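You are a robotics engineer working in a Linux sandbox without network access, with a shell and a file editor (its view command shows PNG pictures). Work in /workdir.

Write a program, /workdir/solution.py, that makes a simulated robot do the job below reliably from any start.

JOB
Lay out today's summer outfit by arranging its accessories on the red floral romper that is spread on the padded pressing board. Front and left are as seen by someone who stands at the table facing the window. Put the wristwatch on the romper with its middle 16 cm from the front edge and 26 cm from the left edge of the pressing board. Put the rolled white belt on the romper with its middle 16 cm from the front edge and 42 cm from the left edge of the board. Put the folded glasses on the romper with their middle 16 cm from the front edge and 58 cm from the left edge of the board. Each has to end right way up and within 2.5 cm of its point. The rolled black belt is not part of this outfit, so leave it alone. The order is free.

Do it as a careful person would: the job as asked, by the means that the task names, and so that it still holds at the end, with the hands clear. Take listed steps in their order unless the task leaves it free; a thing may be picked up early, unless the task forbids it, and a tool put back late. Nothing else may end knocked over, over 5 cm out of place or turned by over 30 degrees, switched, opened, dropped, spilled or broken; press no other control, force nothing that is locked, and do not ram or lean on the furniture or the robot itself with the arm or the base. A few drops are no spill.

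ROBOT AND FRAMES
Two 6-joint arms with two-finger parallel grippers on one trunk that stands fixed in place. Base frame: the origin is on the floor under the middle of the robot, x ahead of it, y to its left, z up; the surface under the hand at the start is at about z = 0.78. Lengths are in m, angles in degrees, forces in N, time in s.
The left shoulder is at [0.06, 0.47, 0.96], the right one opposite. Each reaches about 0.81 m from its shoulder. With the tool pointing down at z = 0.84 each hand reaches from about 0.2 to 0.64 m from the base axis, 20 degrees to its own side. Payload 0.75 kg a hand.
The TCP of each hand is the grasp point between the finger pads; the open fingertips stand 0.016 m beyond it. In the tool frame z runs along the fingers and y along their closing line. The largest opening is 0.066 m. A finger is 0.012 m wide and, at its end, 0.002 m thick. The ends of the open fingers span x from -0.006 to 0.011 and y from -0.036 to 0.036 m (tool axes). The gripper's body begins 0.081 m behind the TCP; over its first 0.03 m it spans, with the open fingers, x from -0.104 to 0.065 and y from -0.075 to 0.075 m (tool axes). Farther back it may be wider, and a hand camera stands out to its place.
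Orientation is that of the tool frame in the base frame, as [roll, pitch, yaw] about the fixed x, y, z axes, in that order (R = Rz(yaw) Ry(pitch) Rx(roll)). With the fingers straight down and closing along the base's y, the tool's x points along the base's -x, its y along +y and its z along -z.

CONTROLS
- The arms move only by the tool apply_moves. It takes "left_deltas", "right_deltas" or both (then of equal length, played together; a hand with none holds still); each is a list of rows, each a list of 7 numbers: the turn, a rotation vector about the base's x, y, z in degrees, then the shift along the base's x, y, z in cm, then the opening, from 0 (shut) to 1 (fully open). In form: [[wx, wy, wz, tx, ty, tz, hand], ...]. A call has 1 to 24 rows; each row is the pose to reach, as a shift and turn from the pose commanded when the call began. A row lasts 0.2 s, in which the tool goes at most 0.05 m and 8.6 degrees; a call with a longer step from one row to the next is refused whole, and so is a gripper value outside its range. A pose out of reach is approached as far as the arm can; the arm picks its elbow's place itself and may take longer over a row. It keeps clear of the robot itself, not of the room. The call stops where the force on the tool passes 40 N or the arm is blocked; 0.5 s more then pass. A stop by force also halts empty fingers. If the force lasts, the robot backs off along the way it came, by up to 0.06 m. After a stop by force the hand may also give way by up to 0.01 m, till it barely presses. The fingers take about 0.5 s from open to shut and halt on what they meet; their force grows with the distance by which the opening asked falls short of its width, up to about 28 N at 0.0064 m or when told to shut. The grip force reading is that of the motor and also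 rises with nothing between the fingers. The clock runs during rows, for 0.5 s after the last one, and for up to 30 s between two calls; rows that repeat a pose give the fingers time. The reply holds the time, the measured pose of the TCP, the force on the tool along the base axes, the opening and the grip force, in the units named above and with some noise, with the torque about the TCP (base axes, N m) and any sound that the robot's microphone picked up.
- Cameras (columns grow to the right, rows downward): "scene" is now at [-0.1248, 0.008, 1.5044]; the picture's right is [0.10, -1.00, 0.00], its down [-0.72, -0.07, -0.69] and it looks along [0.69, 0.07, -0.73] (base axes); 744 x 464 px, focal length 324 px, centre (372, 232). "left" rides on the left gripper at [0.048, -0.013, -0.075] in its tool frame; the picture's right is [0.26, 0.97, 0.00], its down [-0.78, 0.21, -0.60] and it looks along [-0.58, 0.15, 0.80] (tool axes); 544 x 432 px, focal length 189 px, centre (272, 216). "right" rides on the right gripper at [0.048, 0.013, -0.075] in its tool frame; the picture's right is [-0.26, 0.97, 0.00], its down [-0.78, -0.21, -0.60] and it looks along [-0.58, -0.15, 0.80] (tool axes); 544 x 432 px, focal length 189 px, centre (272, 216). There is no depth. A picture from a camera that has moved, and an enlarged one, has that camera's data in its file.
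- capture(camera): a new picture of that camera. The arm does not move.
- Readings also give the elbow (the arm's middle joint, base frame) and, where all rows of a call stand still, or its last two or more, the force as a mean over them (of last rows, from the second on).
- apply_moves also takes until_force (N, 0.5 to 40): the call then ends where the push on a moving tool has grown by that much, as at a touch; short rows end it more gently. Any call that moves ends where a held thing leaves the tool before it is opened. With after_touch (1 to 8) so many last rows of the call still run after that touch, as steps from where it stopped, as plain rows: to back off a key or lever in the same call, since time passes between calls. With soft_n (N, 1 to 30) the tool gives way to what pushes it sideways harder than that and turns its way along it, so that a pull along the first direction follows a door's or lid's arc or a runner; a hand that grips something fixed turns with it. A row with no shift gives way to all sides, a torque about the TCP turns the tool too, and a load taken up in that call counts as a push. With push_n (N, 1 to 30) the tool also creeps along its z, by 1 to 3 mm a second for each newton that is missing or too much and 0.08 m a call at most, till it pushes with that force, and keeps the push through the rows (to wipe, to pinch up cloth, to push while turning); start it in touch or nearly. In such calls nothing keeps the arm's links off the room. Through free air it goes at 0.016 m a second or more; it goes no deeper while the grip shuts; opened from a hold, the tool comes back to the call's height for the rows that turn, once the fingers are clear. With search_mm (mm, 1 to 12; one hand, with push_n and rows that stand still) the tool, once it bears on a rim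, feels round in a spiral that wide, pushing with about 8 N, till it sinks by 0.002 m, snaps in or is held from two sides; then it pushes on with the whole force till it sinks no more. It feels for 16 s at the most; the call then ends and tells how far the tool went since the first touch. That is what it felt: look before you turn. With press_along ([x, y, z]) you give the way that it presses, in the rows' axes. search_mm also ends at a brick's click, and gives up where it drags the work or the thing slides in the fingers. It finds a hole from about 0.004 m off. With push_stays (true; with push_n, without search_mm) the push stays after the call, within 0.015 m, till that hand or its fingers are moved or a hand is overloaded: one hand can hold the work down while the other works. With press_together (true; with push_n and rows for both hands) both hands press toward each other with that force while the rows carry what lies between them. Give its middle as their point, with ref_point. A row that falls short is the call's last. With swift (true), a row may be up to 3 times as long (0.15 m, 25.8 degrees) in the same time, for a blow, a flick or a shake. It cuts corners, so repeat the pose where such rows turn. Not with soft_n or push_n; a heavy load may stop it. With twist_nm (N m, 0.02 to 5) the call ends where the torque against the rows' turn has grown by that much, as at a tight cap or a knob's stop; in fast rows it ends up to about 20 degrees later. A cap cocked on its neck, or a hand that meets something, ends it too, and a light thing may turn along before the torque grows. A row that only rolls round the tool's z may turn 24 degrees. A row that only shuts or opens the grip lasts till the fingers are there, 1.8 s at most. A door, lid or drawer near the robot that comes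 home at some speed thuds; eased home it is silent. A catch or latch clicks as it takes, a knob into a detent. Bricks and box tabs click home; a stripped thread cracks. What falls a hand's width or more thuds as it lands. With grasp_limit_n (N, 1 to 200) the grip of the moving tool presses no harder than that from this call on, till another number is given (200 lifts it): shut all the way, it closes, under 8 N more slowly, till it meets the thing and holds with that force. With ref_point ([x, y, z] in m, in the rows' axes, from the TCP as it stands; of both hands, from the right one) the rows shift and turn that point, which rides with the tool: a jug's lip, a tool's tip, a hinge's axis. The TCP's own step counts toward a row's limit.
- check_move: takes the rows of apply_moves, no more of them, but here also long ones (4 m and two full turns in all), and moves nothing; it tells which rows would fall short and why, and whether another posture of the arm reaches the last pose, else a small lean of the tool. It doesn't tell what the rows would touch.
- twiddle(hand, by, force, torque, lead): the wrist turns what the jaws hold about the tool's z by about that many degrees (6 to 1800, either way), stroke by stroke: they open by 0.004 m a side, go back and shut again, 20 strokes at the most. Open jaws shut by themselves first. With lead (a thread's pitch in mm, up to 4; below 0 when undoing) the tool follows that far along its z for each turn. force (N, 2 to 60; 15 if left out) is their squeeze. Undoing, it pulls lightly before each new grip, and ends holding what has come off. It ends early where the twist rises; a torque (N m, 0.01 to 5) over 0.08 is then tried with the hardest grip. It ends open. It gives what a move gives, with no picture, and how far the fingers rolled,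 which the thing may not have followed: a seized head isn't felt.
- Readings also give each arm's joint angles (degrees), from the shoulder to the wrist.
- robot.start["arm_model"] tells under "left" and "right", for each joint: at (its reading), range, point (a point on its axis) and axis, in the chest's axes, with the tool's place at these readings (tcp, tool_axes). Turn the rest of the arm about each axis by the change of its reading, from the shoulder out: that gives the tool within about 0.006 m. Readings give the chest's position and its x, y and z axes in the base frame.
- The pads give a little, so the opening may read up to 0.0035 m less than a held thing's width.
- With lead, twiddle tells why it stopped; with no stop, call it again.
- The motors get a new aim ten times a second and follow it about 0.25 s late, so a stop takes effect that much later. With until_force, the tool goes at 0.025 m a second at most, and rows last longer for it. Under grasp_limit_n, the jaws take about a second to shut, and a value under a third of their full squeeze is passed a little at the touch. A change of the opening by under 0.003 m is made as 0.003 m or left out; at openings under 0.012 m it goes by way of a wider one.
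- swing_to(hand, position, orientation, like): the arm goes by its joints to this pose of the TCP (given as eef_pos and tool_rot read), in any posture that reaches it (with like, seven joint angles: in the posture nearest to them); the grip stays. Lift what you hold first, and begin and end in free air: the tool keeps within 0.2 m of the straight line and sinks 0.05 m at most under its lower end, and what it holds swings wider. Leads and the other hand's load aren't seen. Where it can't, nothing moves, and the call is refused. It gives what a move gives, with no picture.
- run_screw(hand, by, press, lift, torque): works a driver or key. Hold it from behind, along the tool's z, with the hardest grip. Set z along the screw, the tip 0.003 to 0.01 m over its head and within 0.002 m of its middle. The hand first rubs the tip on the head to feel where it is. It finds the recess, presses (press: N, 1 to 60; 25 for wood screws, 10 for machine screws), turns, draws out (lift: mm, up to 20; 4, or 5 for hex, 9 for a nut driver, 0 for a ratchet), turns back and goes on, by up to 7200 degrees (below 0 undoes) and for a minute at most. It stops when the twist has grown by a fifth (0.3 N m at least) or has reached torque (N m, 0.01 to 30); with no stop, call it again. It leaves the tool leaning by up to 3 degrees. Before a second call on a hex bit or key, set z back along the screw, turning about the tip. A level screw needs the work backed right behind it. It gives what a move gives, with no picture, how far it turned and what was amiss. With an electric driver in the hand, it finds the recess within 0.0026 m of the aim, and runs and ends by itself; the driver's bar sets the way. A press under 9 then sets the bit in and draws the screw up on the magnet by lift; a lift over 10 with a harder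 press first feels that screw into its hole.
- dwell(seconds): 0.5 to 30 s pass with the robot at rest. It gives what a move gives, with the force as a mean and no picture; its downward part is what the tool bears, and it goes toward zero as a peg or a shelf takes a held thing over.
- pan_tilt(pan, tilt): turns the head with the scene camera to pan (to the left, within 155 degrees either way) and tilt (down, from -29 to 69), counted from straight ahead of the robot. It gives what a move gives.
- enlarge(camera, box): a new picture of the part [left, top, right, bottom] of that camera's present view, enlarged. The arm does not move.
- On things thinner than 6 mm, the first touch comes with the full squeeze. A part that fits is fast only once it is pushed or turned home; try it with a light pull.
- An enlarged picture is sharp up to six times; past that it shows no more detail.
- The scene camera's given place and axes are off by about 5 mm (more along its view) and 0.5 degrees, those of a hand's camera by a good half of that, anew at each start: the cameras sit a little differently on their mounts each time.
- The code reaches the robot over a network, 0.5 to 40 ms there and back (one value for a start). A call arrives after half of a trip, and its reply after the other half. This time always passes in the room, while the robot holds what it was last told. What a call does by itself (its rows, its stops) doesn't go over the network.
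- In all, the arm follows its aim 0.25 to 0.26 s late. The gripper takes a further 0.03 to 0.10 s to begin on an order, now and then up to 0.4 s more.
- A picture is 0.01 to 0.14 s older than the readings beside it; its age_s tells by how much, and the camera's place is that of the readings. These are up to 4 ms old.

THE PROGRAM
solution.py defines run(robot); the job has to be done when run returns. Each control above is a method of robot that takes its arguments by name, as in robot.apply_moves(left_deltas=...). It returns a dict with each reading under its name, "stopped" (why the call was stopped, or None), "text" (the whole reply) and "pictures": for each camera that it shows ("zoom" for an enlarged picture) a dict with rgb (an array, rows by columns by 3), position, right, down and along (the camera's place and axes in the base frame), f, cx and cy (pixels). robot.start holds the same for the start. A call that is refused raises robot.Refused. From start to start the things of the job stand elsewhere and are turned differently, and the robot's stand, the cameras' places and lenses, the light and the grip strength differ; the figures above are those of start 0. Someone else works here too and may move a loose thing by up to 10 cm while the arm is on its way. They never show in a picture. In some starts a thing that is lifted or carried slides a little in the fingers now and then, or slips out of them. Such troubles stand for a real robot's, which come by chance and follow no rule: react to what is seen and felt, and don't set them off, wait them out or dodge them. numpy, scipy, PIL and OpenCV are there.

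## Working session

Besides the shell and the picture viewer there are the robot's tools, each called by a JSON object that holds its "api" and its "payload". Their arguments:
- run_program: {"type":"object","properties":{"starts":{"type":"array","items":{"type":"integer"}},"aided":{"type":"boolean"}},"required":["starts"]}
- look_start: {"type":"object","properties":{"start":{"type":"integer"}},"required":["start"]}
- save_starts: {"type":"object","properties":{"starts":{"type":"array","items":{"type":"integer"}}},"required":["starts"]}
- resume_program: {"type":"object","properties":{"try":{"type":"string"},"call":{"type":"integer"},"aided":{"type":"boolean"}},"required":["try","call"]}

Start 0 reads:
time: 0.0
left_eef_pos: [0.3429, 0.0896, 1.0164]
left_tool_rot: [179.4, -0.4, 179.9]
left_ft_force: [0.6, -0.8, -0.1]
left_moment: [-0.03, 0.0, 0.01]
left_opening: 0.0661
left_grasp_force: 0.0
left_joint angles: [53.4, 24.1, 0.0, 64.6, 0.0, 92.1, 53.3]
left_elbow: [0.1648, 0.3281, 1.2089]
right_eef_pos: [0.3588, -0.2146, 1.012]
right_tool_rot: [-179.5, -0.5, -179.9]
right_ft_force: [0.3, 0.8, 0.3]
right_moment: [-0.03, 0.01, -0.03]
right_opening: 0.0661
right_grasp_force: 0.0
right_joint angles: [40.5, 7.5, 0.0, 89.8, 0.0, 83.5, 40.4]
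right_elbow: [0.134, -0.406, 1.2499]
chest position: [-0.0001, -0.0, 0.9601]
chest axes: [[1.0, 0.0, 0.0], [0.0, 1.0, 0.0], [0.0, 0.0, 1.0]]
head pan, tilt: [5.6, 46.5]
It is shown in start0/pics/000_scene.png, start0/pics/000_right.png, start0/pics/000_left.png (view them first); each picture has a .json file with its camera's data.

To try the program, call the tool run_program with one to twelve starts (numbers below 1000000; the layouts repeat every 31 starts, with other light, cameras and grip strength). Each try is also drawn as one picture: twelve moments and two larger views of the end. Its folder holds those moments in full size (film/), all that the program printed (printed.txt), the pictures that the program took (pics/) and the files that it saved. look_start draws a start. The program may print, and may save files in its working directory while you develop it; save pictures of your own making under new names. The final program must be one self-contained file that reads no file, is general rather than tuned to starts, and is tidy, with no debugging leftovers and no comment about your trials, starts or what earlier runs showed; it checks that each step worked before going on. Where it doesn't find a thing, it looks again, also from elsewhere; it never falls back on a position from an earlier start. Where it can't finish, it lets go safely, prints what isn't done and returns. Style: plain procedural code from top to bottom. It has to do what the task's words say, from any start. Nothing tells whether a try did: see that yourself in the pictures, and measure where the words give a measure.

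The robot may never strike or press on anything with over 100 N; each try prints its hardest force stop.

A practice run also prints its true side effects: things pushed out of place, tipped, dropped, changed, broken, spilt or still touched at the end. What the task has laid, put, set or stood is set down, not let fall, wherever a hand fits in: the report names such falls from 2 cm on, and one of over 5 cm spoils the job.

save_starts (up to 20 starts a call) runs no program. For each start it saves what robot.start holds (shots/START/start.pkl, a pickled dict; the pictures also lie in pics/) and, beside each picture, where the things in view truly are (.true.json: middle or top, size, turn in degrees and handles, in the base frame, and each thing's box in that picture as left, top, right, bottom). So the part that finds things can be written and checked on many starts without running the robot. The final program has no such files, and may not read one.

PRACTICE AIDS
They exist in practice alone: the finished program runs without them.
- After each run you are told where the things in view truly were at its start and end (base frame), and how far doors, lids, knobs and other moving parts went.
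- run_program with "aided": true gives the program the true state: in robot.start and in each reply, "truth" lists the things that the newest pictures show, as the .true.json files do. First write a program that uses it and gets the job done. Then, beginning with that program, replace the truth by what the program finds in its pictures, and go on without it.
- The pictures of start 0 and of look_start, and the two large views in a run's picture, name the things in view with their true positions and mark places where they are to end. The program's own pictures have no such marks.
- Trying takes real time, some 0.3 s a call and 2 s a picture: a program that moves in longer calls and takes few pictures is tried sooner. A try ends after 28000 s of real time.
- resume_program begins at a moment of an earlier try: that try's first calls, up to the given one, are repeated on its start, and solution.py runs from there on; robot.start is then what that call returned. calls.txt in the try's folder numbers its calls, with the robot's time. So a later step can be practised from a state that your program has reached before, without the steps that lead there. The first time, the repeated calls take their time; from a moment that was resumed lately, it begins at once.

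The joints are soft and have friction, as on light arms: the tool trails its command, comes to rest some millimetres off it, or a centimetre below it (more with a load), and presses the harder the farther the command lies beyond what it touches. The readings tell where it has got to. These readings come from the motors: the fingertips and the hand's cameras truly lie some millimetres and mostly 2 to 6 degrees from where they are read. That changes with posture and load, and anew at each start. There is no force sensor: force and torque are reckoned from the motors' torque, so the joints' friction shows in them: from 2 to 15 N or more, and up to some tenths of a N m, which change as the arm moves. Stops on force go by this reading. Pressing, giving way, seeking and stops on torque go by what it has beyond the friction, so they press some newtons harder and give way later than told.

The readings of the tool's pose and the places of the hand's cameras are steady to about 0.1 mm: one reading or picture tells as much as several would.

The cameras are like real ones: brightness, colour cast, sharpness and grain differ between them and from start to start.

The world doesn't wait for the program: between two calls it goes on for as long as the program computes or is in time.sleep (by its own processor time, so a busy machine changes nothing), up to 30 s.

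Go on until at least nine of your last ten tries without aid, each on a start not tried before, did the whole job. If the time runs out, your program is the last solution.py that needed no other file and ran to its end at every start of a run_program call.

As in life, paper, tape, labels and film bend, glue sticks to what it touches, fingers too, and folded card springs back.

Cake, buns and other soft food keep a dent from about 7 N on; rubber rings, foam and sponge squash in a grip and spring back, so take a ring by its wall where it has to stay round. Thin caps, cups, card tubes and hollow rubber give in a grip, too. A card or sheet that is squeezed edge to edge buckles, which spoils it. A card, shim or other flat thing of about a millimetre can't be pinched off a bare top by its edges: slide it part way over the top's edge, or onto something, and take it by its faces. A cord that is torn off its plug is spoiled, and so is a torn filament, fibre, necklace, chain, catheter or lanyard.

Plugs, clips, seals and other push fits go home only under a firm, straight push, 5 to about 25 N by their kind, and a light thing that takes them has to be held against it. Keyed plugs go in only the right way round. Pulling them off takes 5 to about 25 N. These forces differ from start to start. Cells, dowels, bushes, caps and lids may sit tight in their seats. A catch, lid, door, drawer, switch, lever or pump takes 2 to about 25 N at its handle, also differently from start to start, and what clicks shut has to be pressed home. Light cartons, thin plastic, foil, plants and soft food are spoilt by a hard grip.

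```bash
cd /workdir; ls -laR . | head -50; for f in start0/pics/*.json; do echo $f; cat $f; echo; done; nproc; python3 -V; pip list 2>/dev/null
```

```text
.:
total 16
drwxr-xr-x  4 agent agent 4096 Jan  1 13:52 .
drwxr-xr-x 22 root  root  4096 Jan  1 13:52 ..
drwxr-xr-x  2 agent agent 4096 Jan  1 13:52 pics
drwxr-xr-x  3 agent agent 4096 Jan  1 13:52 start0

./pics:
total 8
drwxr-xr-x 2 agent agent 4096 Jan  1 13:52 .
drwxr-xr-x 4 agent agent 4096 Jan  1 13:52 ..

./start0:
total 12
drwxr-xr-x 3 agent agent 4096 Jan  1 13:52 .
drwxr-xr-x 4 agent agent 4096 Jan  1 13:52 ..
drwxr-xr-x 2 agent agent 4096 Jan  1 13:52 pics

./start0/pics:
total 1284
drwxr-xr-x 2 agent agent   4096 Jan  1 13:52 .
drwxr-xr-x 3 agent agent   4096 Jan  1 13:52 ..
-rw-r--r-- 1 agent agent    196 Jan  1  1970 000_left.json
-rw-r--r-- 1 agent agent 339105 Jan  1  1970 000_left.png
-rw-r--r-- 1 agent agent    201 Jan  1  1970 000_right.json
-rw-r--r-- 1 agent agent 372562 Jan  1  1970 000_right.png
-rw-r--r-- 1 agent agent    198 Jan  1  1970 000_scene.json
-rw-r--r-- 1 agent agent 580928 Jan  1  1970 000_scene.png
start0/pics/000_left.json
{"position": [0.2954, 0.0758, 1.092], "right": [-0.2532, 0.9674, 0.0102], "down": [0.7804, 0.1981, 0.5931], "along": [0.5717, 0.1582, -0.805], "f": 188.9, "cx": 272.0, "cy": 216.0, "age_s": 0.043}
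start0/pics/000_right.json
{"position": [0.3114, -0.2012, 1.0878], "right": [0.2567, 0.9664, -0.0134], "down": [0.7808, -0.1992, 0.5922], "along": [0.5696, -0.1625, -0.8056], "f": 188.9, "cx": 272.0, "cy": 216.0, "age_s": 0.032}
start0/pics/000_scene.json
{"position": [-0.1248, 0.008, 1.5044], "right": [0.0971, -0.9953, 0.0], "down": [-0.7217, -0.0704, -0.6886], "along": [0.6853, 0.0669, -0.7252], "f": 324.1, "cx": 372.0, "cy": 232.0, "age_s": 0.032}
2
Python 3.13.15
```

View /workdir/start0/pics/000_scene.png

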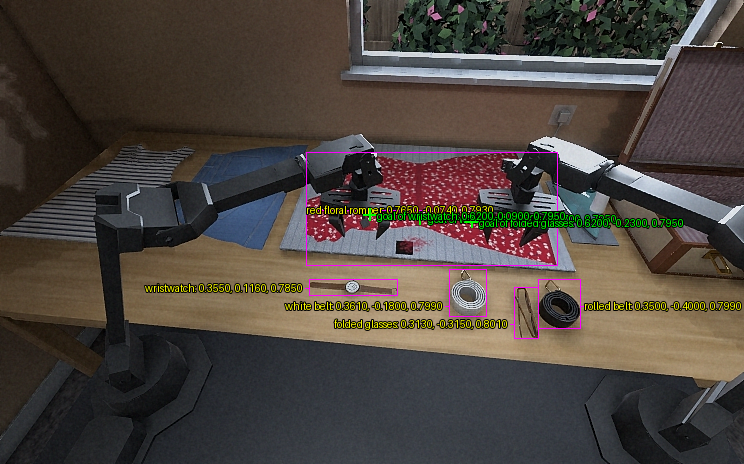

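View /workdir/start0/pics/000_right.png

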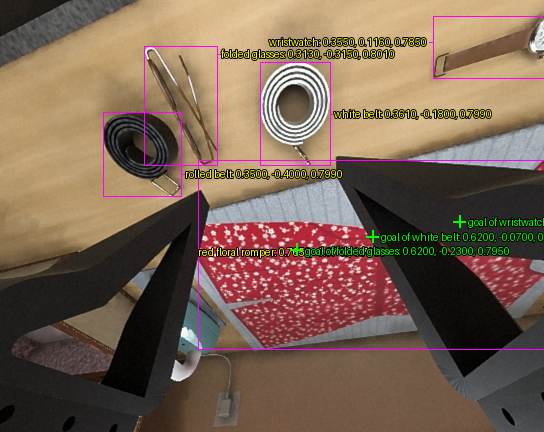

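View /workdir/start0/pics/000_left.png

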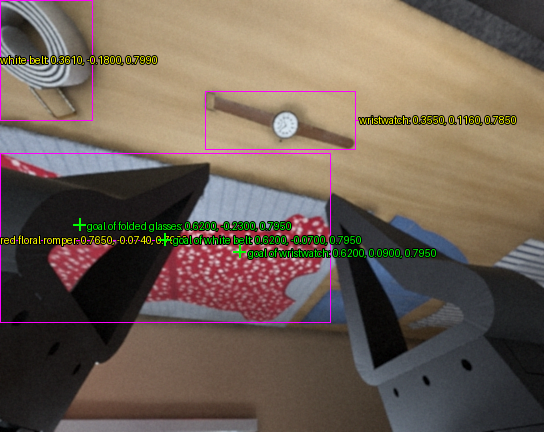

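{"api": "save_starts", "payload": {"starts": [0,1,2,3,4,5,6,7,8,9,10,11,12,13,14,15]}}

```text
shots/0: start.pkl, pics/000_scene.true.json, pics/000_right.true.json, pics/000_left.true.json
shots/1: start.pkl, pics/000_scene.true.json, pics/000_right.true.json, pics/000_left.true.json
shots/2: start.pkl, pics/000_scene.true.json, pics/000_right.true.json, pics/000_left.true.json
shots/3: start.pkl, pics/000_scene.true.json, pics/000_right.true.json, pics/000_left.true.json
shots/4: start.pkl, pics/000_scene.true.json, pics/000_right.true.json, pics/000_left.true.json
shots/5: start.pkl, pics/000_scene.true.json, pics/000_right.true.json, pics/000_left.true.json
shots/6: start.pkl, pics/000_scene.true.json, pics/000_right.true.json, pics/000_left.true.json
shots/7: start.pkl, pics/000_scene.true.json, pics/000_right.true.json, pics/000_left.true.json
shots/8: start.pkl, pics/000_scene.true.json, pics/000_right.true.json, pics/000_left.true.json
shots/9: start.pkl, pics/000_scene.true.json, pics/000_right.true.json, pics/000_left.true.json
shots/10: start.pkl, pics/000_scene.true.json, pics/000_right.true.json, pics/000_left.true.json
shots/11: start.pkl, pics/000_scene.true.json, pics/000_right.true.json, pics/000_left.true.json
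shots/12: start.pkl, pics/000_scene.true.json, pics/000_right.true.json, pics/000_left.true.json
shots/13: start.pkl, pics/000_scene.true.json, pics/000_right.true.json, pics/000_left.true.json
shots/14: start.pkl, pics/000_scene.true.json, pics/000_right.true.json, pics/000_left.true.json
shots/15: start.pkl, pics/000_scene.true.json, pics/000_right.true.json, pics/000_left.true.json
```

```bash
cd /workdir; ls shots/0 shots/0/pics; cat shots/0/pics/000_scene.true.json; echo; python3 -c "
import pickle,pprint
s=pickle.load(open('shots/0/start.pkl','rb'))
for k,v in s.items():
    if k!='pictures': print(k, repr(v))
print({k:{a:(b.shape if hasattr(b,'shape') else b) for a,b in v.items()} for k,v in s['pictures'].items()})
"; python3 -c "import cv2,scipy,numpy,PIL;print(cv2.__version__,scipy.__version__,numpy.__version__,PIL.__version__)"; python3 -c "import matplotlib"; python3 -c "import mujoco"
```

```text
shots/0:
pics
start.pkl

shots/0/pics:
000_left.json
000_left.png
000_left.true.json
000_right.json
000_right.png
000_right.true.json
000_scene.json
000_scene.png
000_scene.true.json
{"time_s": 0.0, "things": [{"name": "white belt", "centre": [0.361, -0.18, 0.799], "size": [0.124, 0.086, 0.038], "yaw": 0.0, "tilt": 1, "foot_top_z": [0.779, 0.818], "box": [449, 269, 486, 316]}, {"name": "red floral romper", "centre": [0.765, -0.074, 0.793], "corners": [[1.005, 0.283, 0.793], [0.526, 0.283, 0.793], [0.477, -0.44, 0.793], [1.052, -0.439, 0.793]], "top_z": 0.796, "own_corners": [[0.477, -0.44, 0.793], [1.052, -0.439, 0.793], [1.005, 0.283, 0.793], [0.526, 0.283, 0.793]], "lies_open": 1.0, "box": [306, 152, 557, 265]}, {"name": "folded glasses", "centre": [0.313, -0.315, 0.801], "size": [0.138, 0.05, 0.041], "yaw": 0.0, "tilt": 0, "foot_top_z": [0.78, 0.821], "box": [514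, 287, 538, 338]}, {"name": "wristwatch", "centre": [0.355, 0.116, 0.785], "size": [0.235, 0.04, 0.01], "yaw": 90.0, "tilt": 1, "foot_top_z": [0.779, 0.791], "box": [309, 279, 397, 295]}, {"name": "rolled belt", "centre": [0.35, -0.4, 0.799], "size": [0.124, 0.086, 0.038], "yaw": 0.0, "tilt": 1, "foot_top_z": [0.779, 0.818], "box": [538, 279, 580, 328]}]}
stopped None
text 'time: 0.0\nleft_eef_pos: [0.3429, 0.0896, 1.0164]\nleft_tool_rot: [179.4, -0.4, 179.9]\nleft_ft_force: [0.6, -0.8, -0.1]\nleft_moment: [-0.03, 0.0, 0.01]\nleft_opening: 0.0661\nleft_grasp_force: 0.0\nleft_joint angles: [53.4, 24.1, 0.0, 64.6, 0.0, 92.1, 53.3]\nleft_elbow: [0.1648, 0.3281, 1.2089]\nright_eef_pos: [0.3588, -0.2146, 1.012]\nright_tool_rot: [-179.5, -0.5, -179.9]\nright_ft_force: [0.3, 0.8, 0.3]\nright_moment: [-0.03, 0.01, -0.03]\nright_opening: 0.0661\nright_grasp_force: 0.0\nright_joint angles: [40.5, 7.5, 0.0, 89.8, 0.0, 83.5, 40.4]\nright_elbow: [0.134, -0.406, 1.2499]\nchest position: [-0.0001, -0.0, 0.9601]\nchest axes: [[1.0, 0.0, 0.0], [0.0, 1.0, 0.0], [0.0, 0.0, 1.0]]\nhead pan, tilt: [5.6, 46.5]'
time 0.0
left_eef_pos [0.3429, 0.0896, 1.0164]
left_tool_rot [179.4, -0.4, 179.9]
left_ft_force [0.6, -0.8, -0.1]
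left_moment [-0.03, 0.0, 0.01]
left_opening 0.0661
left_grasp_force 0.0
left_joint angles [53.4, 24.1, 0.0, 64.6, 0.0, 92.1, 53.3]
left_elbow [0.1648, 0.3281, 1.2089]
right_eef_pos [0.3588, -0.2146, 1.012]
right_tool_rot [-179.5, -0.5, -179.9]
right_ft_force [0.3, 0.8, 0.3]
right_moment [-0.03, 0.01, -0.03]
right_opening 0.0661
right_grasp_force 0.0
right_joint angles [40.5, 7.5, 0.0, 89.8, 0.0, 83.5, 40.4]
right_elbow [0.134, -0.406, 1.2499]
chest position [-0.0001, -0.0, 0.9601]
chest axes [[1.0, 0.0, 0.0], [0.0, 1.0, 0.0], [0.0, 0.0, 1.0]]
head pan, tilt [5.6, 46.5]
arm_model {'left': {'at': [53.39, 24.11, 0.01, 64.62, -0.02, 92.06, 53.29], 'range': [[-175.0, 175.0], [-104.0, 70.0], [0.0, 0.0], [2.0, 178.0], [-175.0, 175.0], [-105.0, 126.0], [-175.0, 175.0]], 'point': [[0.06, 0.47, -0.048], [0.06, 0.47, 0.0], [0.06, 0.47, 0.0], [0.1655, 0.328, 0.2495], [0.2847, 0.1675, 0.2539], [0.3444, 0.0872, 0.2561], [0.3435, 0.0884, 0.1514]], 'axis': [[0.0, 0.0, -1.0], [0.8027, 0.5963, 0.0], [0.0, 0.0, 0.0], [0.8027, 0.5963, 0.0], [-0.5962, 0.8025, -0.0221], [0.8027, 0.5963, 0.0003], [0.008, -0.0113, 0.9999]], 'slides': [False, False, False, False, False, False, False], 'tcp': [0.3428, 0.0895, 0.0564], 'tool_axes': [[-1.0, 0.001, 0.0072], [0.0011, 0.9999, 0.0113], [-0.0072, 0.0113, -0.9999]]}, 'right': {'at': [40.54, 7.46, 0.0, 89.78, -0.02, 83.52, 40.42], 'range': [[-175.0, 175.0], [-104.0, 70.0], [0.0, 0.0], [2.0, 178.0], [-175.0, 175.0], [-105.0, 126.0], [-175.0, 175.0]], 'point': [[0.06, -0.47, -0.0481], [0.06, -0.47, 0.0], [0.06, -0.47, 0.0], [0.1345, -0.4063, 0.2897], [0.2852, -0.2773, 0.2645], [0.3606, -0.2129, 0.252], [0.3596, -0.2138, 0.1472]], 'axis': [[0.0, 0.0, 1.0], [-0.65, 0.7599, 0.0], [0.0, 0.0, 0.0], [-0.65, 0.7599, 0.0], [0.7539, 0.6448, -0.1259], [-0.6501, 0.7599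, -0.0003], [-0.0098, -0.0088, -0.9999]], 'slides': [False, False, False, False, False, False, False], 'tcp': [0.3587, -0.2146, 0.0522], 'tool_axes': [[-1.0, -0.0013, 0.009], [-0.0014, 1.0, -0.0088], [-0.009, -0.0088, -0.9999]]}}
{'scene': {'position': (3,), 'right': (3,), 'down': (3,), 'along': (3,), 'f': 324.1, 'cx': 372.0, 'cy': 232.0, 'age_s': 0.032, 'rgb': (464, 744, 3)}, 'right': {'position': (3,), 'right': (3,), 'down': (3,), 'along': (3,), 'f': 188.9, 'cx': 272.0, 'cy': 216.0, 'age_s': 0.032, 'rgb': (432, 544, 3)}, 'left': {'position': (3,), 'right': (3,), 'down': (3,), 'along': (3,), 'f': 188.9, 'cx': 272.0, 'cy': 216.0, 'age_s': 0.043, 'rgb': (432, 544, 3)}}
4.12.0 1.16.1 2.3.5 12.3.0Traceback (most recent call last):
  File "<string>", line 1, in <module>
    import matplotlib
ModuleNotFoundError: No module named 'matplotlib'
```

{"api": "save_starts", "payload": {"starts": [16,17,18,19,20]}}

```text
shots/16: start.pkl, pics/000_scene.true.json, pics/000_right.true.json, pics/000_left.true.json
shots/17: start.pkl, pics/000_scene.true.json, pics/000_right.true.json, pics/000_left.true.json
shots/18: start.pkl, pics/000_scene.true.json, pics/000_right.true.json, pics/000_left.true.json
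shots/19: start.pkl, pics/000_scene.true.json, pics/000_right.true.json, pics/000_left.true.json
shots/20: start.pkl, pics/000_scene.true.json, pics/000_right.true.json, pics/000_left.true.json
```

```bash
cd /workdir; cat > dump.py <<'E'
import json,pickle,sys,glob
import numpy as np
from PIL import Image, ImageDraw
for i in range(21):
    s=pickle.load(open(f'shots/{i}/start.pkl','rb'))
    t=json.load(open(f'shots/{i}/pics/000_scene.true.json'))
    print(i,s['left_eef_pos'],s['right_eef_pos'],s['head pan, tilt'],s['pictures']['scene']['position'],s['pictures']['scene']['f'],s['pictures']['left']['f'],s['pictures']['right']['f'], s['chest position'])
    for th in sorted(t['things'],key=lambda x:x['name']):
        print('    ',th['name'],th['centre'],th.get('size'),th.get('yaw'),th.get('foot_top_z'),th.get('own_corners',''))
for k in range(0,21,6):
    ims=[Image.fromarray(pickle.load(open(f'shots/{i}/start.pkl','rb'))['pictures']['scene']['rgb']) for i in range(k,min(k+6,21))]
    W,H=744,464
    m=Image.new('RGB',(W*2,H*3))
    for j,im in enumerate(ims):
        ImageDraw.Draw(im).text((5,5),str(k+j),fill=(255,255,0))
        m.paste(im,((j%2)*W,(j//2)*H))
    m.save(f'pics/m{k}.png')
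E
python3 dump.py
```

```text
0 [0.3429, 0.0896, 1.0164] [0.3588, -0.2146, 1.012] [5.6, 46.5] [-0.1248  0.008   1.5044] 324.1 188.9 188.9 [-0.0001, -0.0, 0.9601]
     folded glasses [0.313, -0.315, 0.801] [0.138, 0.05, 0.041] 0.0 [0.78, 0.821] 
     red floral romper [0.765, -0.074, 0.793] None None None [[0.477, -0.44, 0.793], [1.052, -0.439, 0.793], [1.005, 0.283, 0.793], [0.526, 0.283, 0.793]]
     rolled belt [0.35, -0.4, 0.799] [0.124, 0.086, 0.038] 0.0 [0.779, 0.818] 
     white belt [0.361, -0.18, 0.799] [0.124, 0.086, 0.038] 0.0 [0.779, 0.818] 
     wristwatch [0.355, 0.116, 0.785] [0.235, 0.04, 0.01] 90.0 [0.779, 0.791] 
1 [0.2825, 0.0672, 1.0666] [0.3478, -0.2844, 1.064] [-17.2, 53.2] [-0.1344 -0.0224  1.4951] 330.7 188.9 188.9 [0.0001, -0.0001, 0.9601]
     folded glasses [0.362, -0.311, 0.801] [0.138, 0.05, 0.041] 0.0 [0.78, 0.821] 
     red floral romper [0.765, -0.074, 0.793] None None None [[0.477, -0.44, 0.793], [1.052, -0.439, 0.793], [1.005, 0.283, 0.793], [0.526, 0.283, 0.793]]
     rolled belt [0.35, -0.4, 0.799] [0.124, 0.086, 0.038] 0.0 [0.779, 0.818] 
     white belt [0.32, -0.152, 0.799] [0.124, 0.086, 0.038] 0.0 [0.779, 0.818] 
     wristwatch [0.306, 0.135, 0.785] [0.235, 0.04, 0.01] 90.0 [0.779, 0.791] 
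2 [0.3415, 0.0945, 1.0274] [0.4343, -0.2369, 0.9919] [3.3, 49.0] [-0.1269  0.0046  1.5008] 376.9 188.9 188.9 [0.0001, 0.0002, 0.9601]
     folded glasses [0.357, -0.242, 0.801] [0.138, 0.05, 0.041] 0.0 [0.78, 0.821] 
     padded pressing board [0.765, -0.07, 0.786] [0.6, 0.84, 0.012] 0.0 [0.78, 0.792] 
     red floral romper [0.765, -0.074, 0.793] None None None [[0.477, -0.44, 0.793], [1.052, -0.439, 0.793], [1.005, 0.283, 0.793], [0.526, 0.283, 0.793]]
     rolled belt [0.35, -0.4, 0.799] [0.124, 0.086, 0.038] 0.0 [0.779, 0.818] 
     white belt [0.352, -0.151, 0.799] [0.124, 0.086, 0.038] 0.0 [0.779, 0.818] 
     wristwatch [0.365, 0.278, 0.785] [0.235, 0.04, 0.01] 90.0 [0.779, 0.791] 
3 [0.3437, 0.0863, 1.0227] [0.4408, -0.3425, 1.0356] [7.2, 48.6] [-0.127   0.0101  1.5013] 276.7 188.9 188.9 [0.0001, 0.0, 0.9599]
     folded glasses [0.352, -0.318, 0.801] [0.138, 0.05, 0.041] 0.0 [0.78, 0.821] 
     iron [0.73, -0.585, 0.862] [0.28, 0.115, 0.151] 0.0 [0.786, 0.937] 
     iron heat dial [0.745, -0.585, 0.865] None None None 
     red floral romper [0.765, -0.074, 0.793] None None None [[0.477, -0.44, 0.793], [1.052, -0.439, 0.793], [1.005, 0.283, 0.793], [0.526, 0.283, 0.793]]
     rolled belt [0.35, -0.4, 0.799] [0.124, 0.086, 0.038] 0.0 [0.779, 0.818] 
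     white belt [0.329, -0.135, 0.799] [0.124, 0.086, 0.038] 0.0 [0.779, 0.818] 
     wristwatch [0.327, 0.14, 0.785] [0.235, 0.04, 0.01] 90.0 [0.779, 0.791] 
4 [0.3376, 0.1085, 1.0503] [0.3387, -0.2461, 1.0901] [-7.3, 52.4] [-0.1307 -0.0098  1.4962] 380.5 188.9 188.9 [-0.0001, -0.0, 0.9601]
     folded glasses [0.374, -0.288, 0.801] [0.138, 0.05, 0.041] 0.0 [0.78, 0.821] 
     red floral romper [0.765, -0.074, 0.793] None None None [[0.477, -0.44, 0.793], [1.052, -0.439, 0.793], [1.005, 0.283, 0.793], [0.526, 0.283, 0.793]]
     rolled belt [0.35, -0.4, 0.799] [0.124, 0.086, 0.038] 0.0 [0.779, 0.818] 
     white belt [0.3, -0.131, 0.799] [0.124, 0.086, 0.038] 0.0 [0.779, 0.818] 
     wristwatch [0.324, 0.127, 0.785] [0.235, 0.04, 0.01] 90.0 [0.779, 0.791] 
5 [0.2832, 0.064, 1.0576] [0.3648, -0.204, 1.0102] [8.5, 52.6] [-0.1311  0.0113  1.4959] 313.2 188.9 188.9 [0.0001, 0.0, 0.9599]
     folded glasses [0.355, -0.315, 0.801] [0.138, 0.05, 0.041] 0.0 [0.78, 0.821] 
     red floral romper [0.765, -0.074, 0.793] None None None [[0.477, -0.44, 0.793], [1.052, -0.439, 0.793], [1.005, 0.283, 0.793], [0.526, 0.283, 0.793]]
     rolled belt [0.35, -0.4, 0.799] [0.124, 0.086, 0.038] 0.0 [0.779, 0.818] 
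     white belt [0.369, -0.204, 0.799] [0.124, 0.086, 0.038] 0.0 [0.779, 0.818] 
     wristwatch [0.363, 0.159, 0.785] [0.235, 0.04, 0.01] 90.0 [0.779, 0.791] 
6 [0.3463, 0.0722, 1.0176] [0.3136, -0.1643, 1.0486] [-12.4, 45.9] [-0.1259 -0.0178  1.5053] 291.0 188.9 188.9 [0.0001, 0.0002, 0.96]
     folded glasses [0.35, -0.252, 0.801] [0.138, 0.05, 0.041] 0.0 [0.78, 0.821] 
     red floral romper [0.765, -0.074, 0.793] None None None [[0.477, -0.44, 0.793], [1.052, -0.439, 0.793], [1.005, 0.283, 0.793], [0.526, 0.283, 0.793]]
     rolled belt [0.35, -0.4, 0.799] [0.124, 0.086, 0.038] 0.0 [0.779, 0.818] 
     white belt [0.311, -0.137, 0.799] [0.124, 0.086, 0.038] 0.0 [0.779, 0.818] 
     wristwatch [0.426, 0.118, 0.785] [0.235, 0.04, 0.01] 90.0 [0.779, 0.791] 
7 [0.3458, 0.0748, 1.0029] [0.3544, -0.2845, 1.0421] [-13.6, 50.6] [-0.1305 -0.0185  1.4986] 288.0 188.9 188.9 [0.0001, 0.0, 0.9599]
     folded glasses [0.297, -0.321, 0.801] [0.138, 0.05, 0.041] 0.0 [0.78, 0.821] 
     red floral romper [0.765, -0.124, 0.793] None None None [[0.477, -0.49, 0.793], [1.052, -0.489, 0.793], [1.005, 0.233, 0.793], [0.526, 0.233, 0.793]]
     rolled belt [0.35, -0.45, 0.799] [0.124, 0.086, 0.038] 0.0 [0.779, 0.818] 
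     white belt [0.355, -0.14, 0.799] [0.124, 0.086, 0.038] 0.0 [0.779, 0.818] 
     wristwatch [0.375, 0.199, 0.785] [0.235, 0.04, 0.01] 90.0 [0.779, 0.791] 
8 [0.3411, 0.0949, 0.9944] [0.3461, -0.2348, 1.0884] [-14.9, 58.5] [-0.1392 -0.0181  1.4883] 354.7 188.9 188.9 [0.0001, -0.0001, 0.96]
     folded glasses [0.314, -0.283, 0.801] [0.138, 0.05, 0.041] 0.0 [0.78, 0.821] 
     red floral romper [0.765, -0.074, 0.793] None None None [[0.477, -0.44, 0.793], [1.052, -0.439, 0.793], [1.005, 0.283, 0.793], [0.526, 0.283, 0.793]]
     rolled belt [0.35, -0.4, 0.799] [0.124, 0.086, 0.038] 0.0 [0.779, 0.818] 
     white belt [0.353, -0.171, 0.799] [0.124, 0.086, 0.038] 0.0 [0.779, 0.818] 
     wristwatch [0.339, 0.205, 0.785] [0.235, 0.04, 0.01] 90.0 [0.779, 0.791] 
9 [0.3978, 0.1286, 0.9712] [0.3185, -0.1549, 1.0654] [-5.4, 59.0] [-0.1378 -0.0066  1.4877] 350.1 188.9 188.9 [0.0, 0.0001, 0.96]
     folded glasses [0.36, -0.219, 0.801] [0.138, 0.05, 0.041] 0.0 [0.78, 0.821] 
     red floral romper [0.765, -0.074, 0.793] None None None [[0.477, -0.44, 0.793], [1.052, -0.439, 0.793], [1.005, 0.283, 0.793], [0.526, 0.283, 0.793]]
     rolled belt [0.35, -0.4, 0.799] [0.124, 0.086, 0.038] 0.0 [0.779, 0.818] 
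     white belt [0.302, -0.082, 0.799] [0.124, 0.086, 0.038] 0.0 [0.779, 0.818] 
     wristwatch [0.281, 0.151, 0.785] [0.235, 0.04, 0.01] 90.0 [0.779, 0.791] 
10 [0.343, 0.0875, 1.0416] [0.2628, -0.1225, 1.0936] [7.6, 54.4] [-0.1329  0.0099  1.4935] 307.3 188.9 188.9 [0.0001, -0.0001, 0.9601]
     folded glasses [0.347, -0.32, 0.801] [0.138, 0.05, 0.041] 0.0 [0.78, 0.821] 
     red floral romper [0.765, -0.074, 0.793] None None None [[0.477, -0.44, 0.793], [1.052, -0.439, 0.793], [1.005, 0.283, 0.793], [0.526, 0.283, 0.793]]
     rolled belt [0.35, -0.4, 0.799] [0.124, 0.086, 0.038] 0.0 [0.779, 0.818] 
     white belt [0.385, -0.044, 0.799] [0.124, 0.086, 0.038] 0.0 [0.779, 0.818] 
     wristwatch [0.394, 0.247, 0.785] [0.235, 0.04, 0.01] 90.0 [0.779, 0.791] 
11 [0.3466, 0.0742, 1.0063] [0.3072, -0.1765, 1.1019] [-13.1, 51.2] [-0.1309 -0.0178  1.4978] 302.4 188.9 188.9 [0.0, -0.0, 0.96]
     folded glasses [0.375, -0.262, 0.801] [0.138, 0.05, 0.041] 0.0 [0.78, 0.821] 
     red floral romper [0.765, -0.074, 0.793] None None None [[0.477, -0.44, 0.793], [1.052, -0.439, 0.793], [1.005, 0.283, 0.793], [0.526, 0.283, 0.793]]
     rolled belt [0.35, -0.4, 0.799] [0.124, 0.086, 0.038] 0.0 [0.779, 0.818] 
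     white belt [0.325, -0.079, 0.799] [0.124, 0.086, 0.038] 0.0 [0.779, 0.818] 
     wristwatch [0.428, 0.256, 0.785] [0.235, 0.04, 0.01] 90.0 [0.779, 0.791] 
12 [0.3426, 0.0901, 1.0227] [0.3383, -0.2458, 1.0191] [0.2, 47.9] [-1.2570e-01  3.0000e-04  1.5023e+00] 339.9 188.9 188.9 [-0.0002, -0.0, 0.96]
     folded glasses [0.312, -0.232, 0.801] [0.138, 0.05, 0.041] 0.0 [0.78, 0.821] 
     red floral romper [0.765, -0.074, 0.793] None None None [[0.477, -0.44, 0.793], [1.052, -0.439, 0.793], [1.005, 0.283, 0.793], [0.526, 0.283, 0.793]]
     rolled belt [0.35, -0.4, 0.799] [0.124, 0.086, 0.038] 0.0 [0.779, 0.818] 
     white belt [0.351, -0.118, 0.799] [0.124, 0.086, 0.038] 0.0 [0.779, 0.818] 
     wristwatch [0.324, 0.105, 0.785] [0.235, 0.04, 0.01] 90.0 [0.779, 0.791] 
13 [0.3476, 0.0661, 0.9979] [0.3014, -0.1857, 1.0772] [5.3, 56.1] [-0.1343  0.0067  1.4913] 344.9 188.9 188.9 [0.0001, 0.0, 0.9601]
     folded glasses [0.299, -0.319, 0.801] [0.138, 0.05, 0.041] 0.0 [0.78, 0.821] 
     red floral romper [0.765, -0.074, 0.793] None None None [[0.477, -0.44, 0.793], [1.052, -0.439, 0.793], [1.005, 0.283, 0.793], [0.526, 0.283, 0.793]]
     rolled belt [0.35, -0.4, 0.799] [0.124, 0.086, 0.038] 0.0 [0.779, 0.818] 
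     white belt [0.322, -0.059, 0.799] [0.124, 0.086, 0.038] 0.0 [0.779, 0.818] 
     wristwatch [0.426, 0.17, 0.785] [0.235, 0.04, 0.01] 90.0 [0.779, 0.791] 
14 [0.3393, 0.1031, 1.0324] [0.3952, -0.2615, 1.005] [-0.9, 51.5] [-1.2930e-01 -1.2000e-03  1.4973e+00] 331.4 188.9 188.9 [0.0, -0.0, 0.9599]
     folded glasses [0.341, -0.271, 0.801] [0.138, 0.05, 0.041] 0.0 [0.78, 0.821] 
     red floral romper [0.765, -0.074, 0.793] None None None [[0.477, -0.44, 0.793], [1.052, -0.439, 0.793], [1.005, 0.283, 0.793], [0.526, 0.283, 0.793]]
     rolled belt [0.35, -0.4, 0.799] [0.124, 0.086, 0.038] 0.0 [0.779, 0.818] 
     white belt [0.354, -0.19, 0.799] [0.124, 0.086, 0.038] 0.0 [0.779, 0.818] 
     wristwatch [0.281, 0.13, 0.785] [0.235, 0.04, 0.01] 90.0 [0.779, 0.791] 
15 [0.3341, 0.1179, 1.0481] [0.3654, -0.2032, 0.9936] [2.7, 50.6] [-0.1284  0.0036  1.4986] 366.0 188.9 188.9 [-0.0002, 0.0, 0.9601]
     folded glasses [0.33, -0.234, 0.801] [0.138, 0.05, 0.041] 0.0 [0.78, 0.821] 
     red floral romper [0.765, -0.074, 0.793] None None None [[0.477, -0.44, 0.793], [1.052, -0.439, 0.793], [1.005, 0.283, 0.793], [0.526, 0.283, 0.793]]
     rolled belt [0.35, -0.4, 0.799] [0.124, 0.086, 0.038] 0.0 [0.779, 0.818] 
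     white belt [0.348, -0.11, 0.799] [0.124, 0.086, 0.038] 0.0 [0.779, 0.818] 
     wristwatch [0.275, 0.186, 0.785] [0.235, 0.04, 0.01] 90.0 [0.779, 0.791] 
16 [0.3512, 0.0438, 0.9706] [0.4313, -0.2698, 1.0162] [-0.2, 49.3] [-1.2700e-01 -3.0000e-04  1.5004e+00] 358.9 188.9 188.9 [-0.0001, -0.0001, 0.96]
     folded glasses [0.336, -0.321, 0.801] [0.138, 0.05, 0.041] 0.0 [0.78, 0.821] 
     padded pressing board [0.765, -0.12, 0.786] [0.6, 0.84, 0.012] 0.0 [0.78, 0.792] 
     red floral romper [0.765, -0.124, 0.793] None None None [[0.477, -0.49, 0.793], [1.052, -0.489, 0.793], [1.005, 0.233, 0.793], [0.526, 0.233, 0.793]]
     rolled belt [0.35, -0.45, 0.799] [0.124, 0.086, 0.038] 0.0 [0.779, 0.818] 
     white belt [0.368, -0.141, 0.799] [0.124, 0.086, 0.038] 0.0 [0.779, 0.818] 
     wristwatch [0.375, 0.071, 0.785] [0.235, 0.04, 0.01] 90.0 [0.779, 0.791] 
17 [0.3491, 0.0573, 0.971] [0.3665, -0.2021, 1.0003] [9.8, 47.0] [-0.1261  0.014   1.5036] 281.1 188.9 188.9 [-0.0, 0.0001, 0.96]
     folded glasses [0.345, -0.307, 0.801] [0.138, 0.05, 0.041] 0.0 [0.78, 0.821] 
     red floral romper [0.765, -0.074, 0.793] None None None [[0.477, -0.44, 0.793], [1.052, -0.439, 0.793], [1.005, 0.283, 0.793], [0.526, 0.283, 0.793]]
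     rolled belt [0.35, -0.4, 0.799] [0.124, 0.086, 0.038] 0.0 [0.779, 0.818] 
     white belt [0.367, -0.149, 0.799] [0.124, 0.086, 0.038] 0.0 [0.779, 0.818] 
     wristwatch [0.251, 0.134, 0.785] [0.235, 0.04, 0.01] 90.0 [0.779, 0.791] 
18 [0.3329, 0.1222, 1.0541] [0.3482, -0.2315, 1.0564] [7.5, 48.7] [-0.1271  0.0106  1.5013] 330.1 188.9 188.9 [0.0, 0.0, 0.9598]
     folded glasses [0.254, -0.2, 0.801] [0.138, 0.05, 0.041] 0.0 [0.78, 0.821] 
     red floral romper [0.765, -0.074, 0.793] None None None [[0.477, -0.44, 0.793], [1.052, -0.439, 0.793], [1.005, 0.283, 0.793], [0.526, 0.283, 0.793]]
     rolled belt [0.35, -0.4, 0.799] [0.124, 0.086, 0.038] 0.0 [0.779, 0.818] 
     white belt [0.377, -0.088, 0.799] [0.124, 0.086, 0.038] 0.0 [0.779, 0.818] 
     wristwatch [0.346, 0.162, 0.785] [0.235, 0.04, 0.01] 90.0 [0.779, 0.791] 
19 [0.343, 0.0888, 0.9707] [0.3656, -0.2039, 1.0457] [4.5, 50.7] [-0.1286  0.0062  1.4985] 381.4 188.9 188.9 [0.0, -0.0001, 0.96]
     folded glasses [0.346, -0.216, 0.801] [0.138, 0.05, 0.041] 0.0 [0.78, 0.821] 
     red floral romper [0.765, -0.074, 0.793] None None None [[0.477, -0.44, 0.793], [1.052, -0.439, 0.793], [1.005, 0.283, 0.793], [0.526, 0.283, 0.793]]
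     rolled belt [0.35, -0.4, 0.799] [0.124, 0.086, 0.038] 0.0 [0.779, 0.818] 
     white belt [0.365, -0.116, 0.799] [0.124, 0.086, 0.038] 0.0 [0.779, 0.818] 
     wristwatch [0.296, 0.158, 0.785] [0.235, 0.04, 0.01] 90.0 [0.779, 0.791] 
20 [0.2742, 0.0956, 1.0801] [0.373, -0.1884, 1.0217] [-15.0, 57.1] [-0.1376 -0.0186  1.4901] 347.9 188.9 188.9 [-0.0001, -0.0001, 0.96]
     folded glasses [0.345, -0.306, 0.801] [0.138, 0.05, 0.041] 0.0 [0.78, 0.821] 
     red floral romper [0.765, -0.074, 0.793] None None None [[0.477, -0.44, 0.793], [1.052, -0.439, 0.793], [1.005, 0.283, 0.793], [0.526, 0.283, 0.793]]
     rolled belt [0.35, -0.4, 0.799] [0.124, 0.086, 0.038] 0.0 [0.779, 0.818] 
     white belt [0.341, -0.09, 0.799] [0.124, 0.086, 0.038] 0.0 [0.779, 0.818] 
     wristwatch [0.416, 0.225, 0.785] [0.235, 0.04, 0.01] 90.0 [0.779, 0.791] 
```

View /workdir/pics/m0.png

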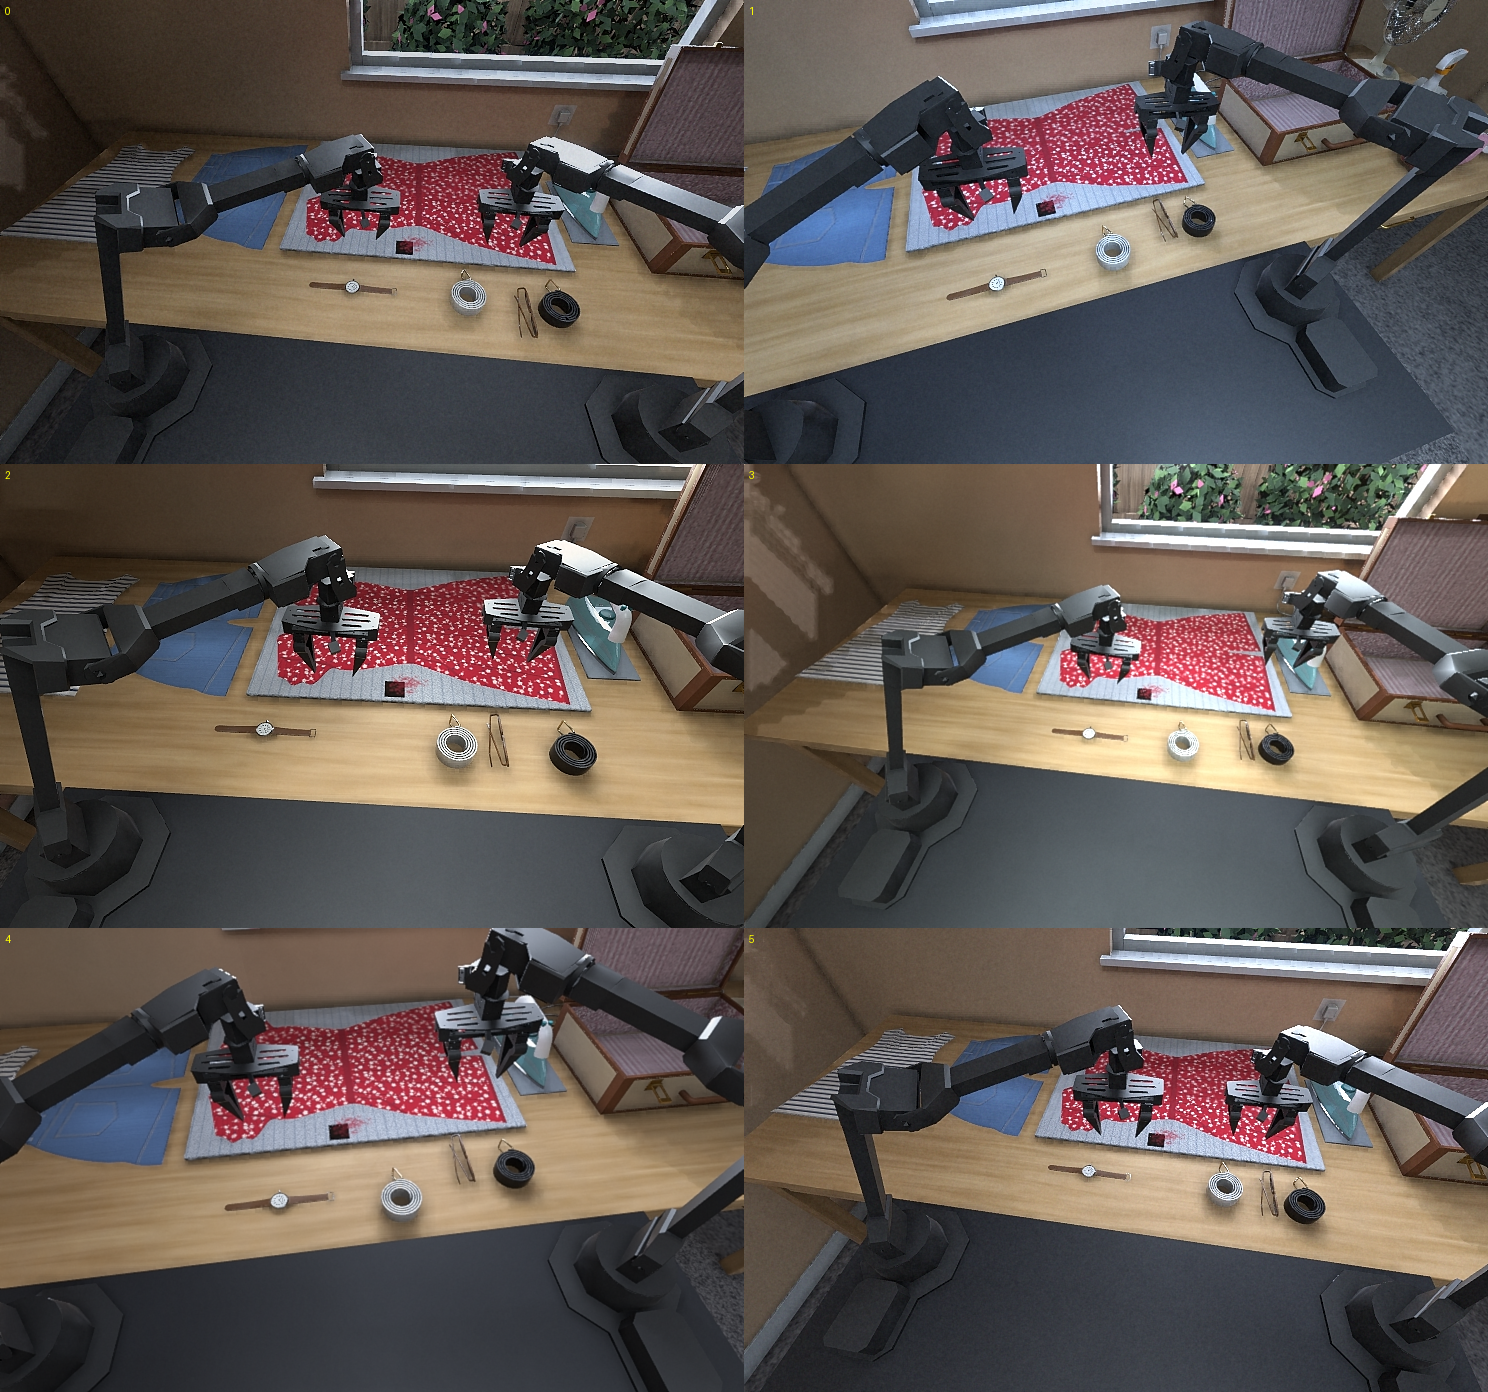

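View /workdir/pics/m6.png

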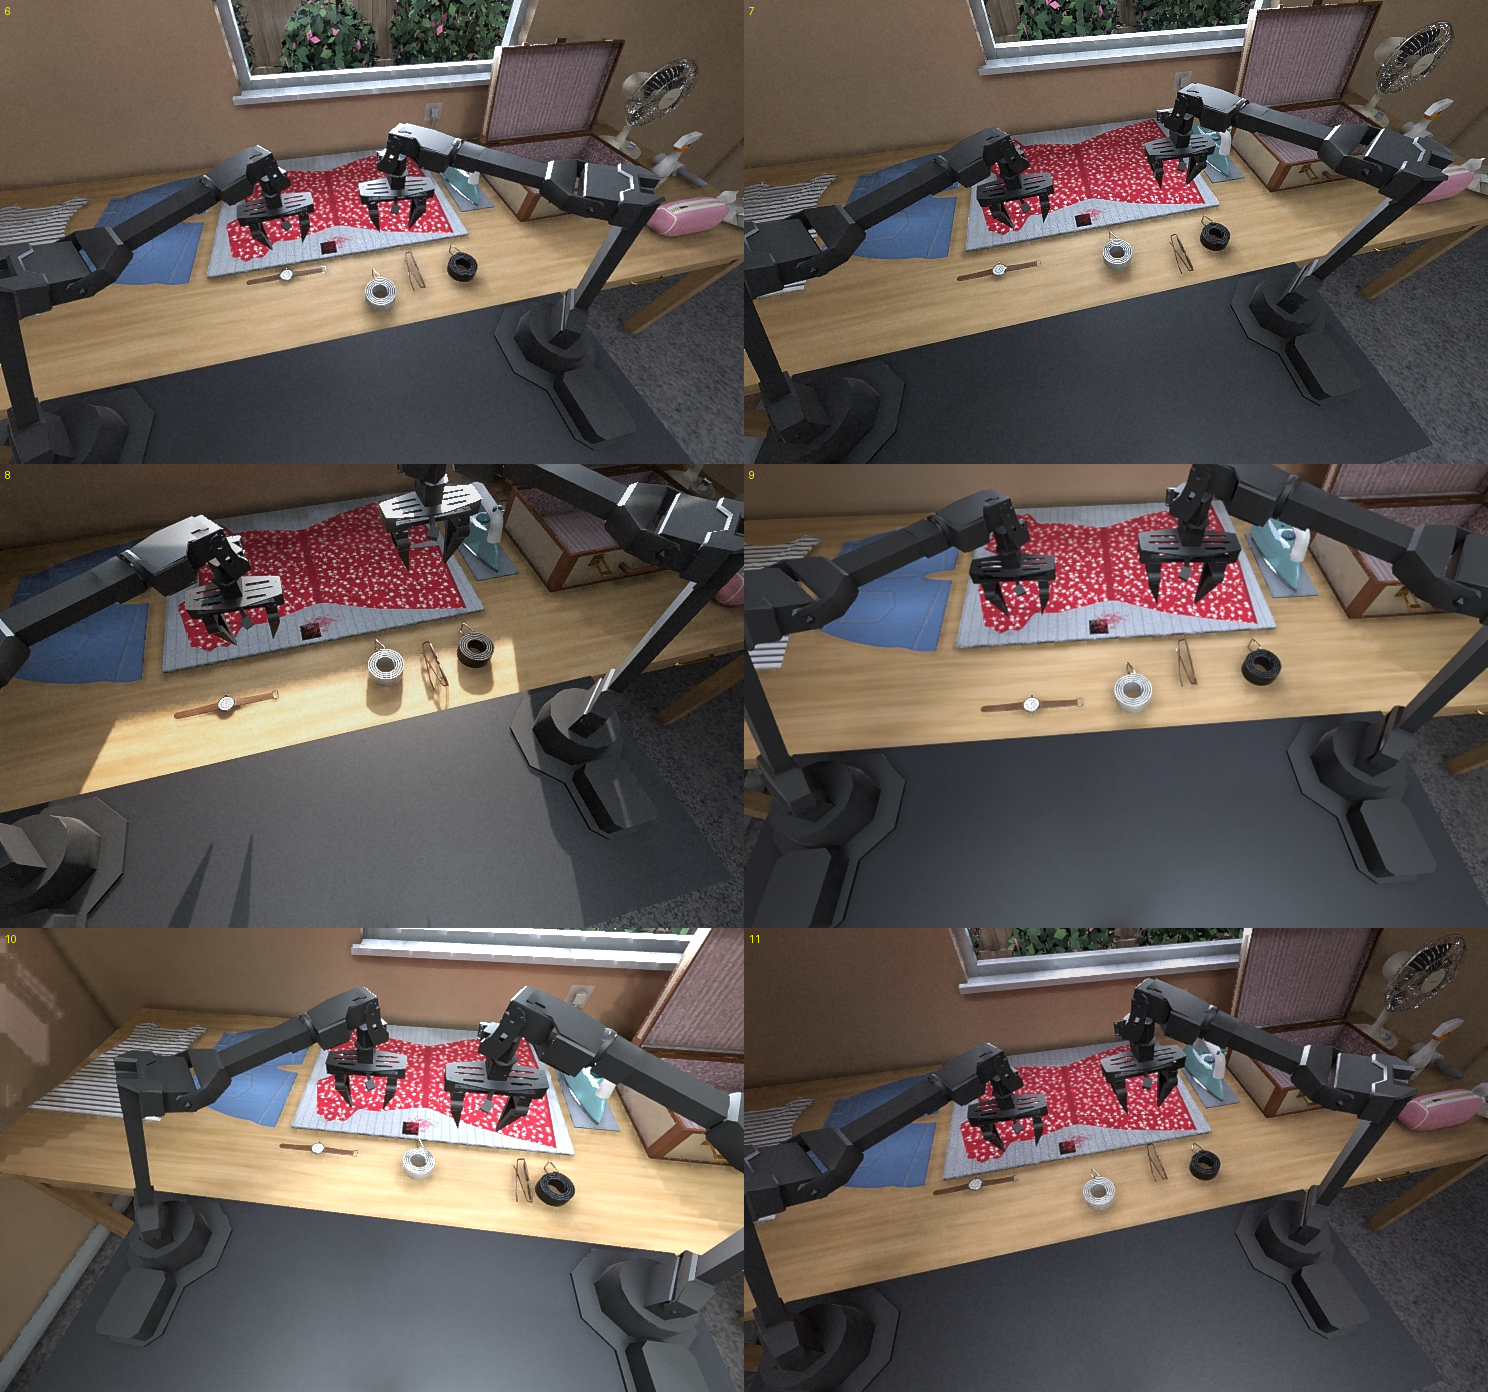

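```bash
cd /workdir; cat > solution.py <<'E'
import numpy as np, pickle
from scipy.spatial.transform import Rotation as Rot
def proj(p,P):
    d=np.array(P)-p['position']; z=d@p['along']
    return np.array([p['cx']+p['f']*(d@p['right'])/z,p['cy']+p['f']*(d@p['down'])/z])
def run(robot):
    s=robot.start
    print([m for m in dir(robot) if not m.startswith('_')])
    p=s['pictures']['scene']
    for th in s['truth']:
        if th['name'] in('white belt','folded glasses','wristwatch'):
            c=proj(p,th['centre']); 
            r=robot.enlarge(camera='scene',box=[int(c[0]-50),int(c[1]-35),int(c[0]+50),int(c[1]+35)])
            z=r['pictures']['zoom']; print(r['text'],{k:v for k,v in z.items() if k!='rgb'},z['rgb'].shape)
    c=proj(p,[0.5,-0.07,0.79])
    r=robot.enlarge(camera='scene',box=[int(c[0]-50),int(c[1]-35),int(c[0]+50),int(c[1]+35)])
    c=proj(p,s['left_eef_pos'])
    r=robot.enlarge(camera='scene',box=[int(c[0]-70),int(c[1]-100),int(c[0]+70),int(c[1]+20)])
    P=np.array(s['right_eef_pos'])
    for tilt in (0,20,30,40):
        az=np.radians(35)
        R=Rot.from_euler('z',az)*Rot.from_euler('y',-tilt,degrees=True)
        d=(np.array([0.625,-0.07,0.82])-P)*100
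        r=robot.check_move(right_deltas=[[*R.as_rotvec(degrees=True),*d,1]])
        print(tilt,r)
    rows=[[0,0,0,0,0,-2*i,1] for i in range(1,7)]
    r=robot.apply_moves(right_deltas=rows,left_deltas=rows)
    print(r['text'],r.keys(),r['pictures'].keys())
    r=robot.capture(camera='right')
    print(r['text'],r.keys(),r['pictures'].keys())
    r=robot.capture(camera='left')
    r=robot.capture(camera='scene')
E
```

```text
(no output)
```

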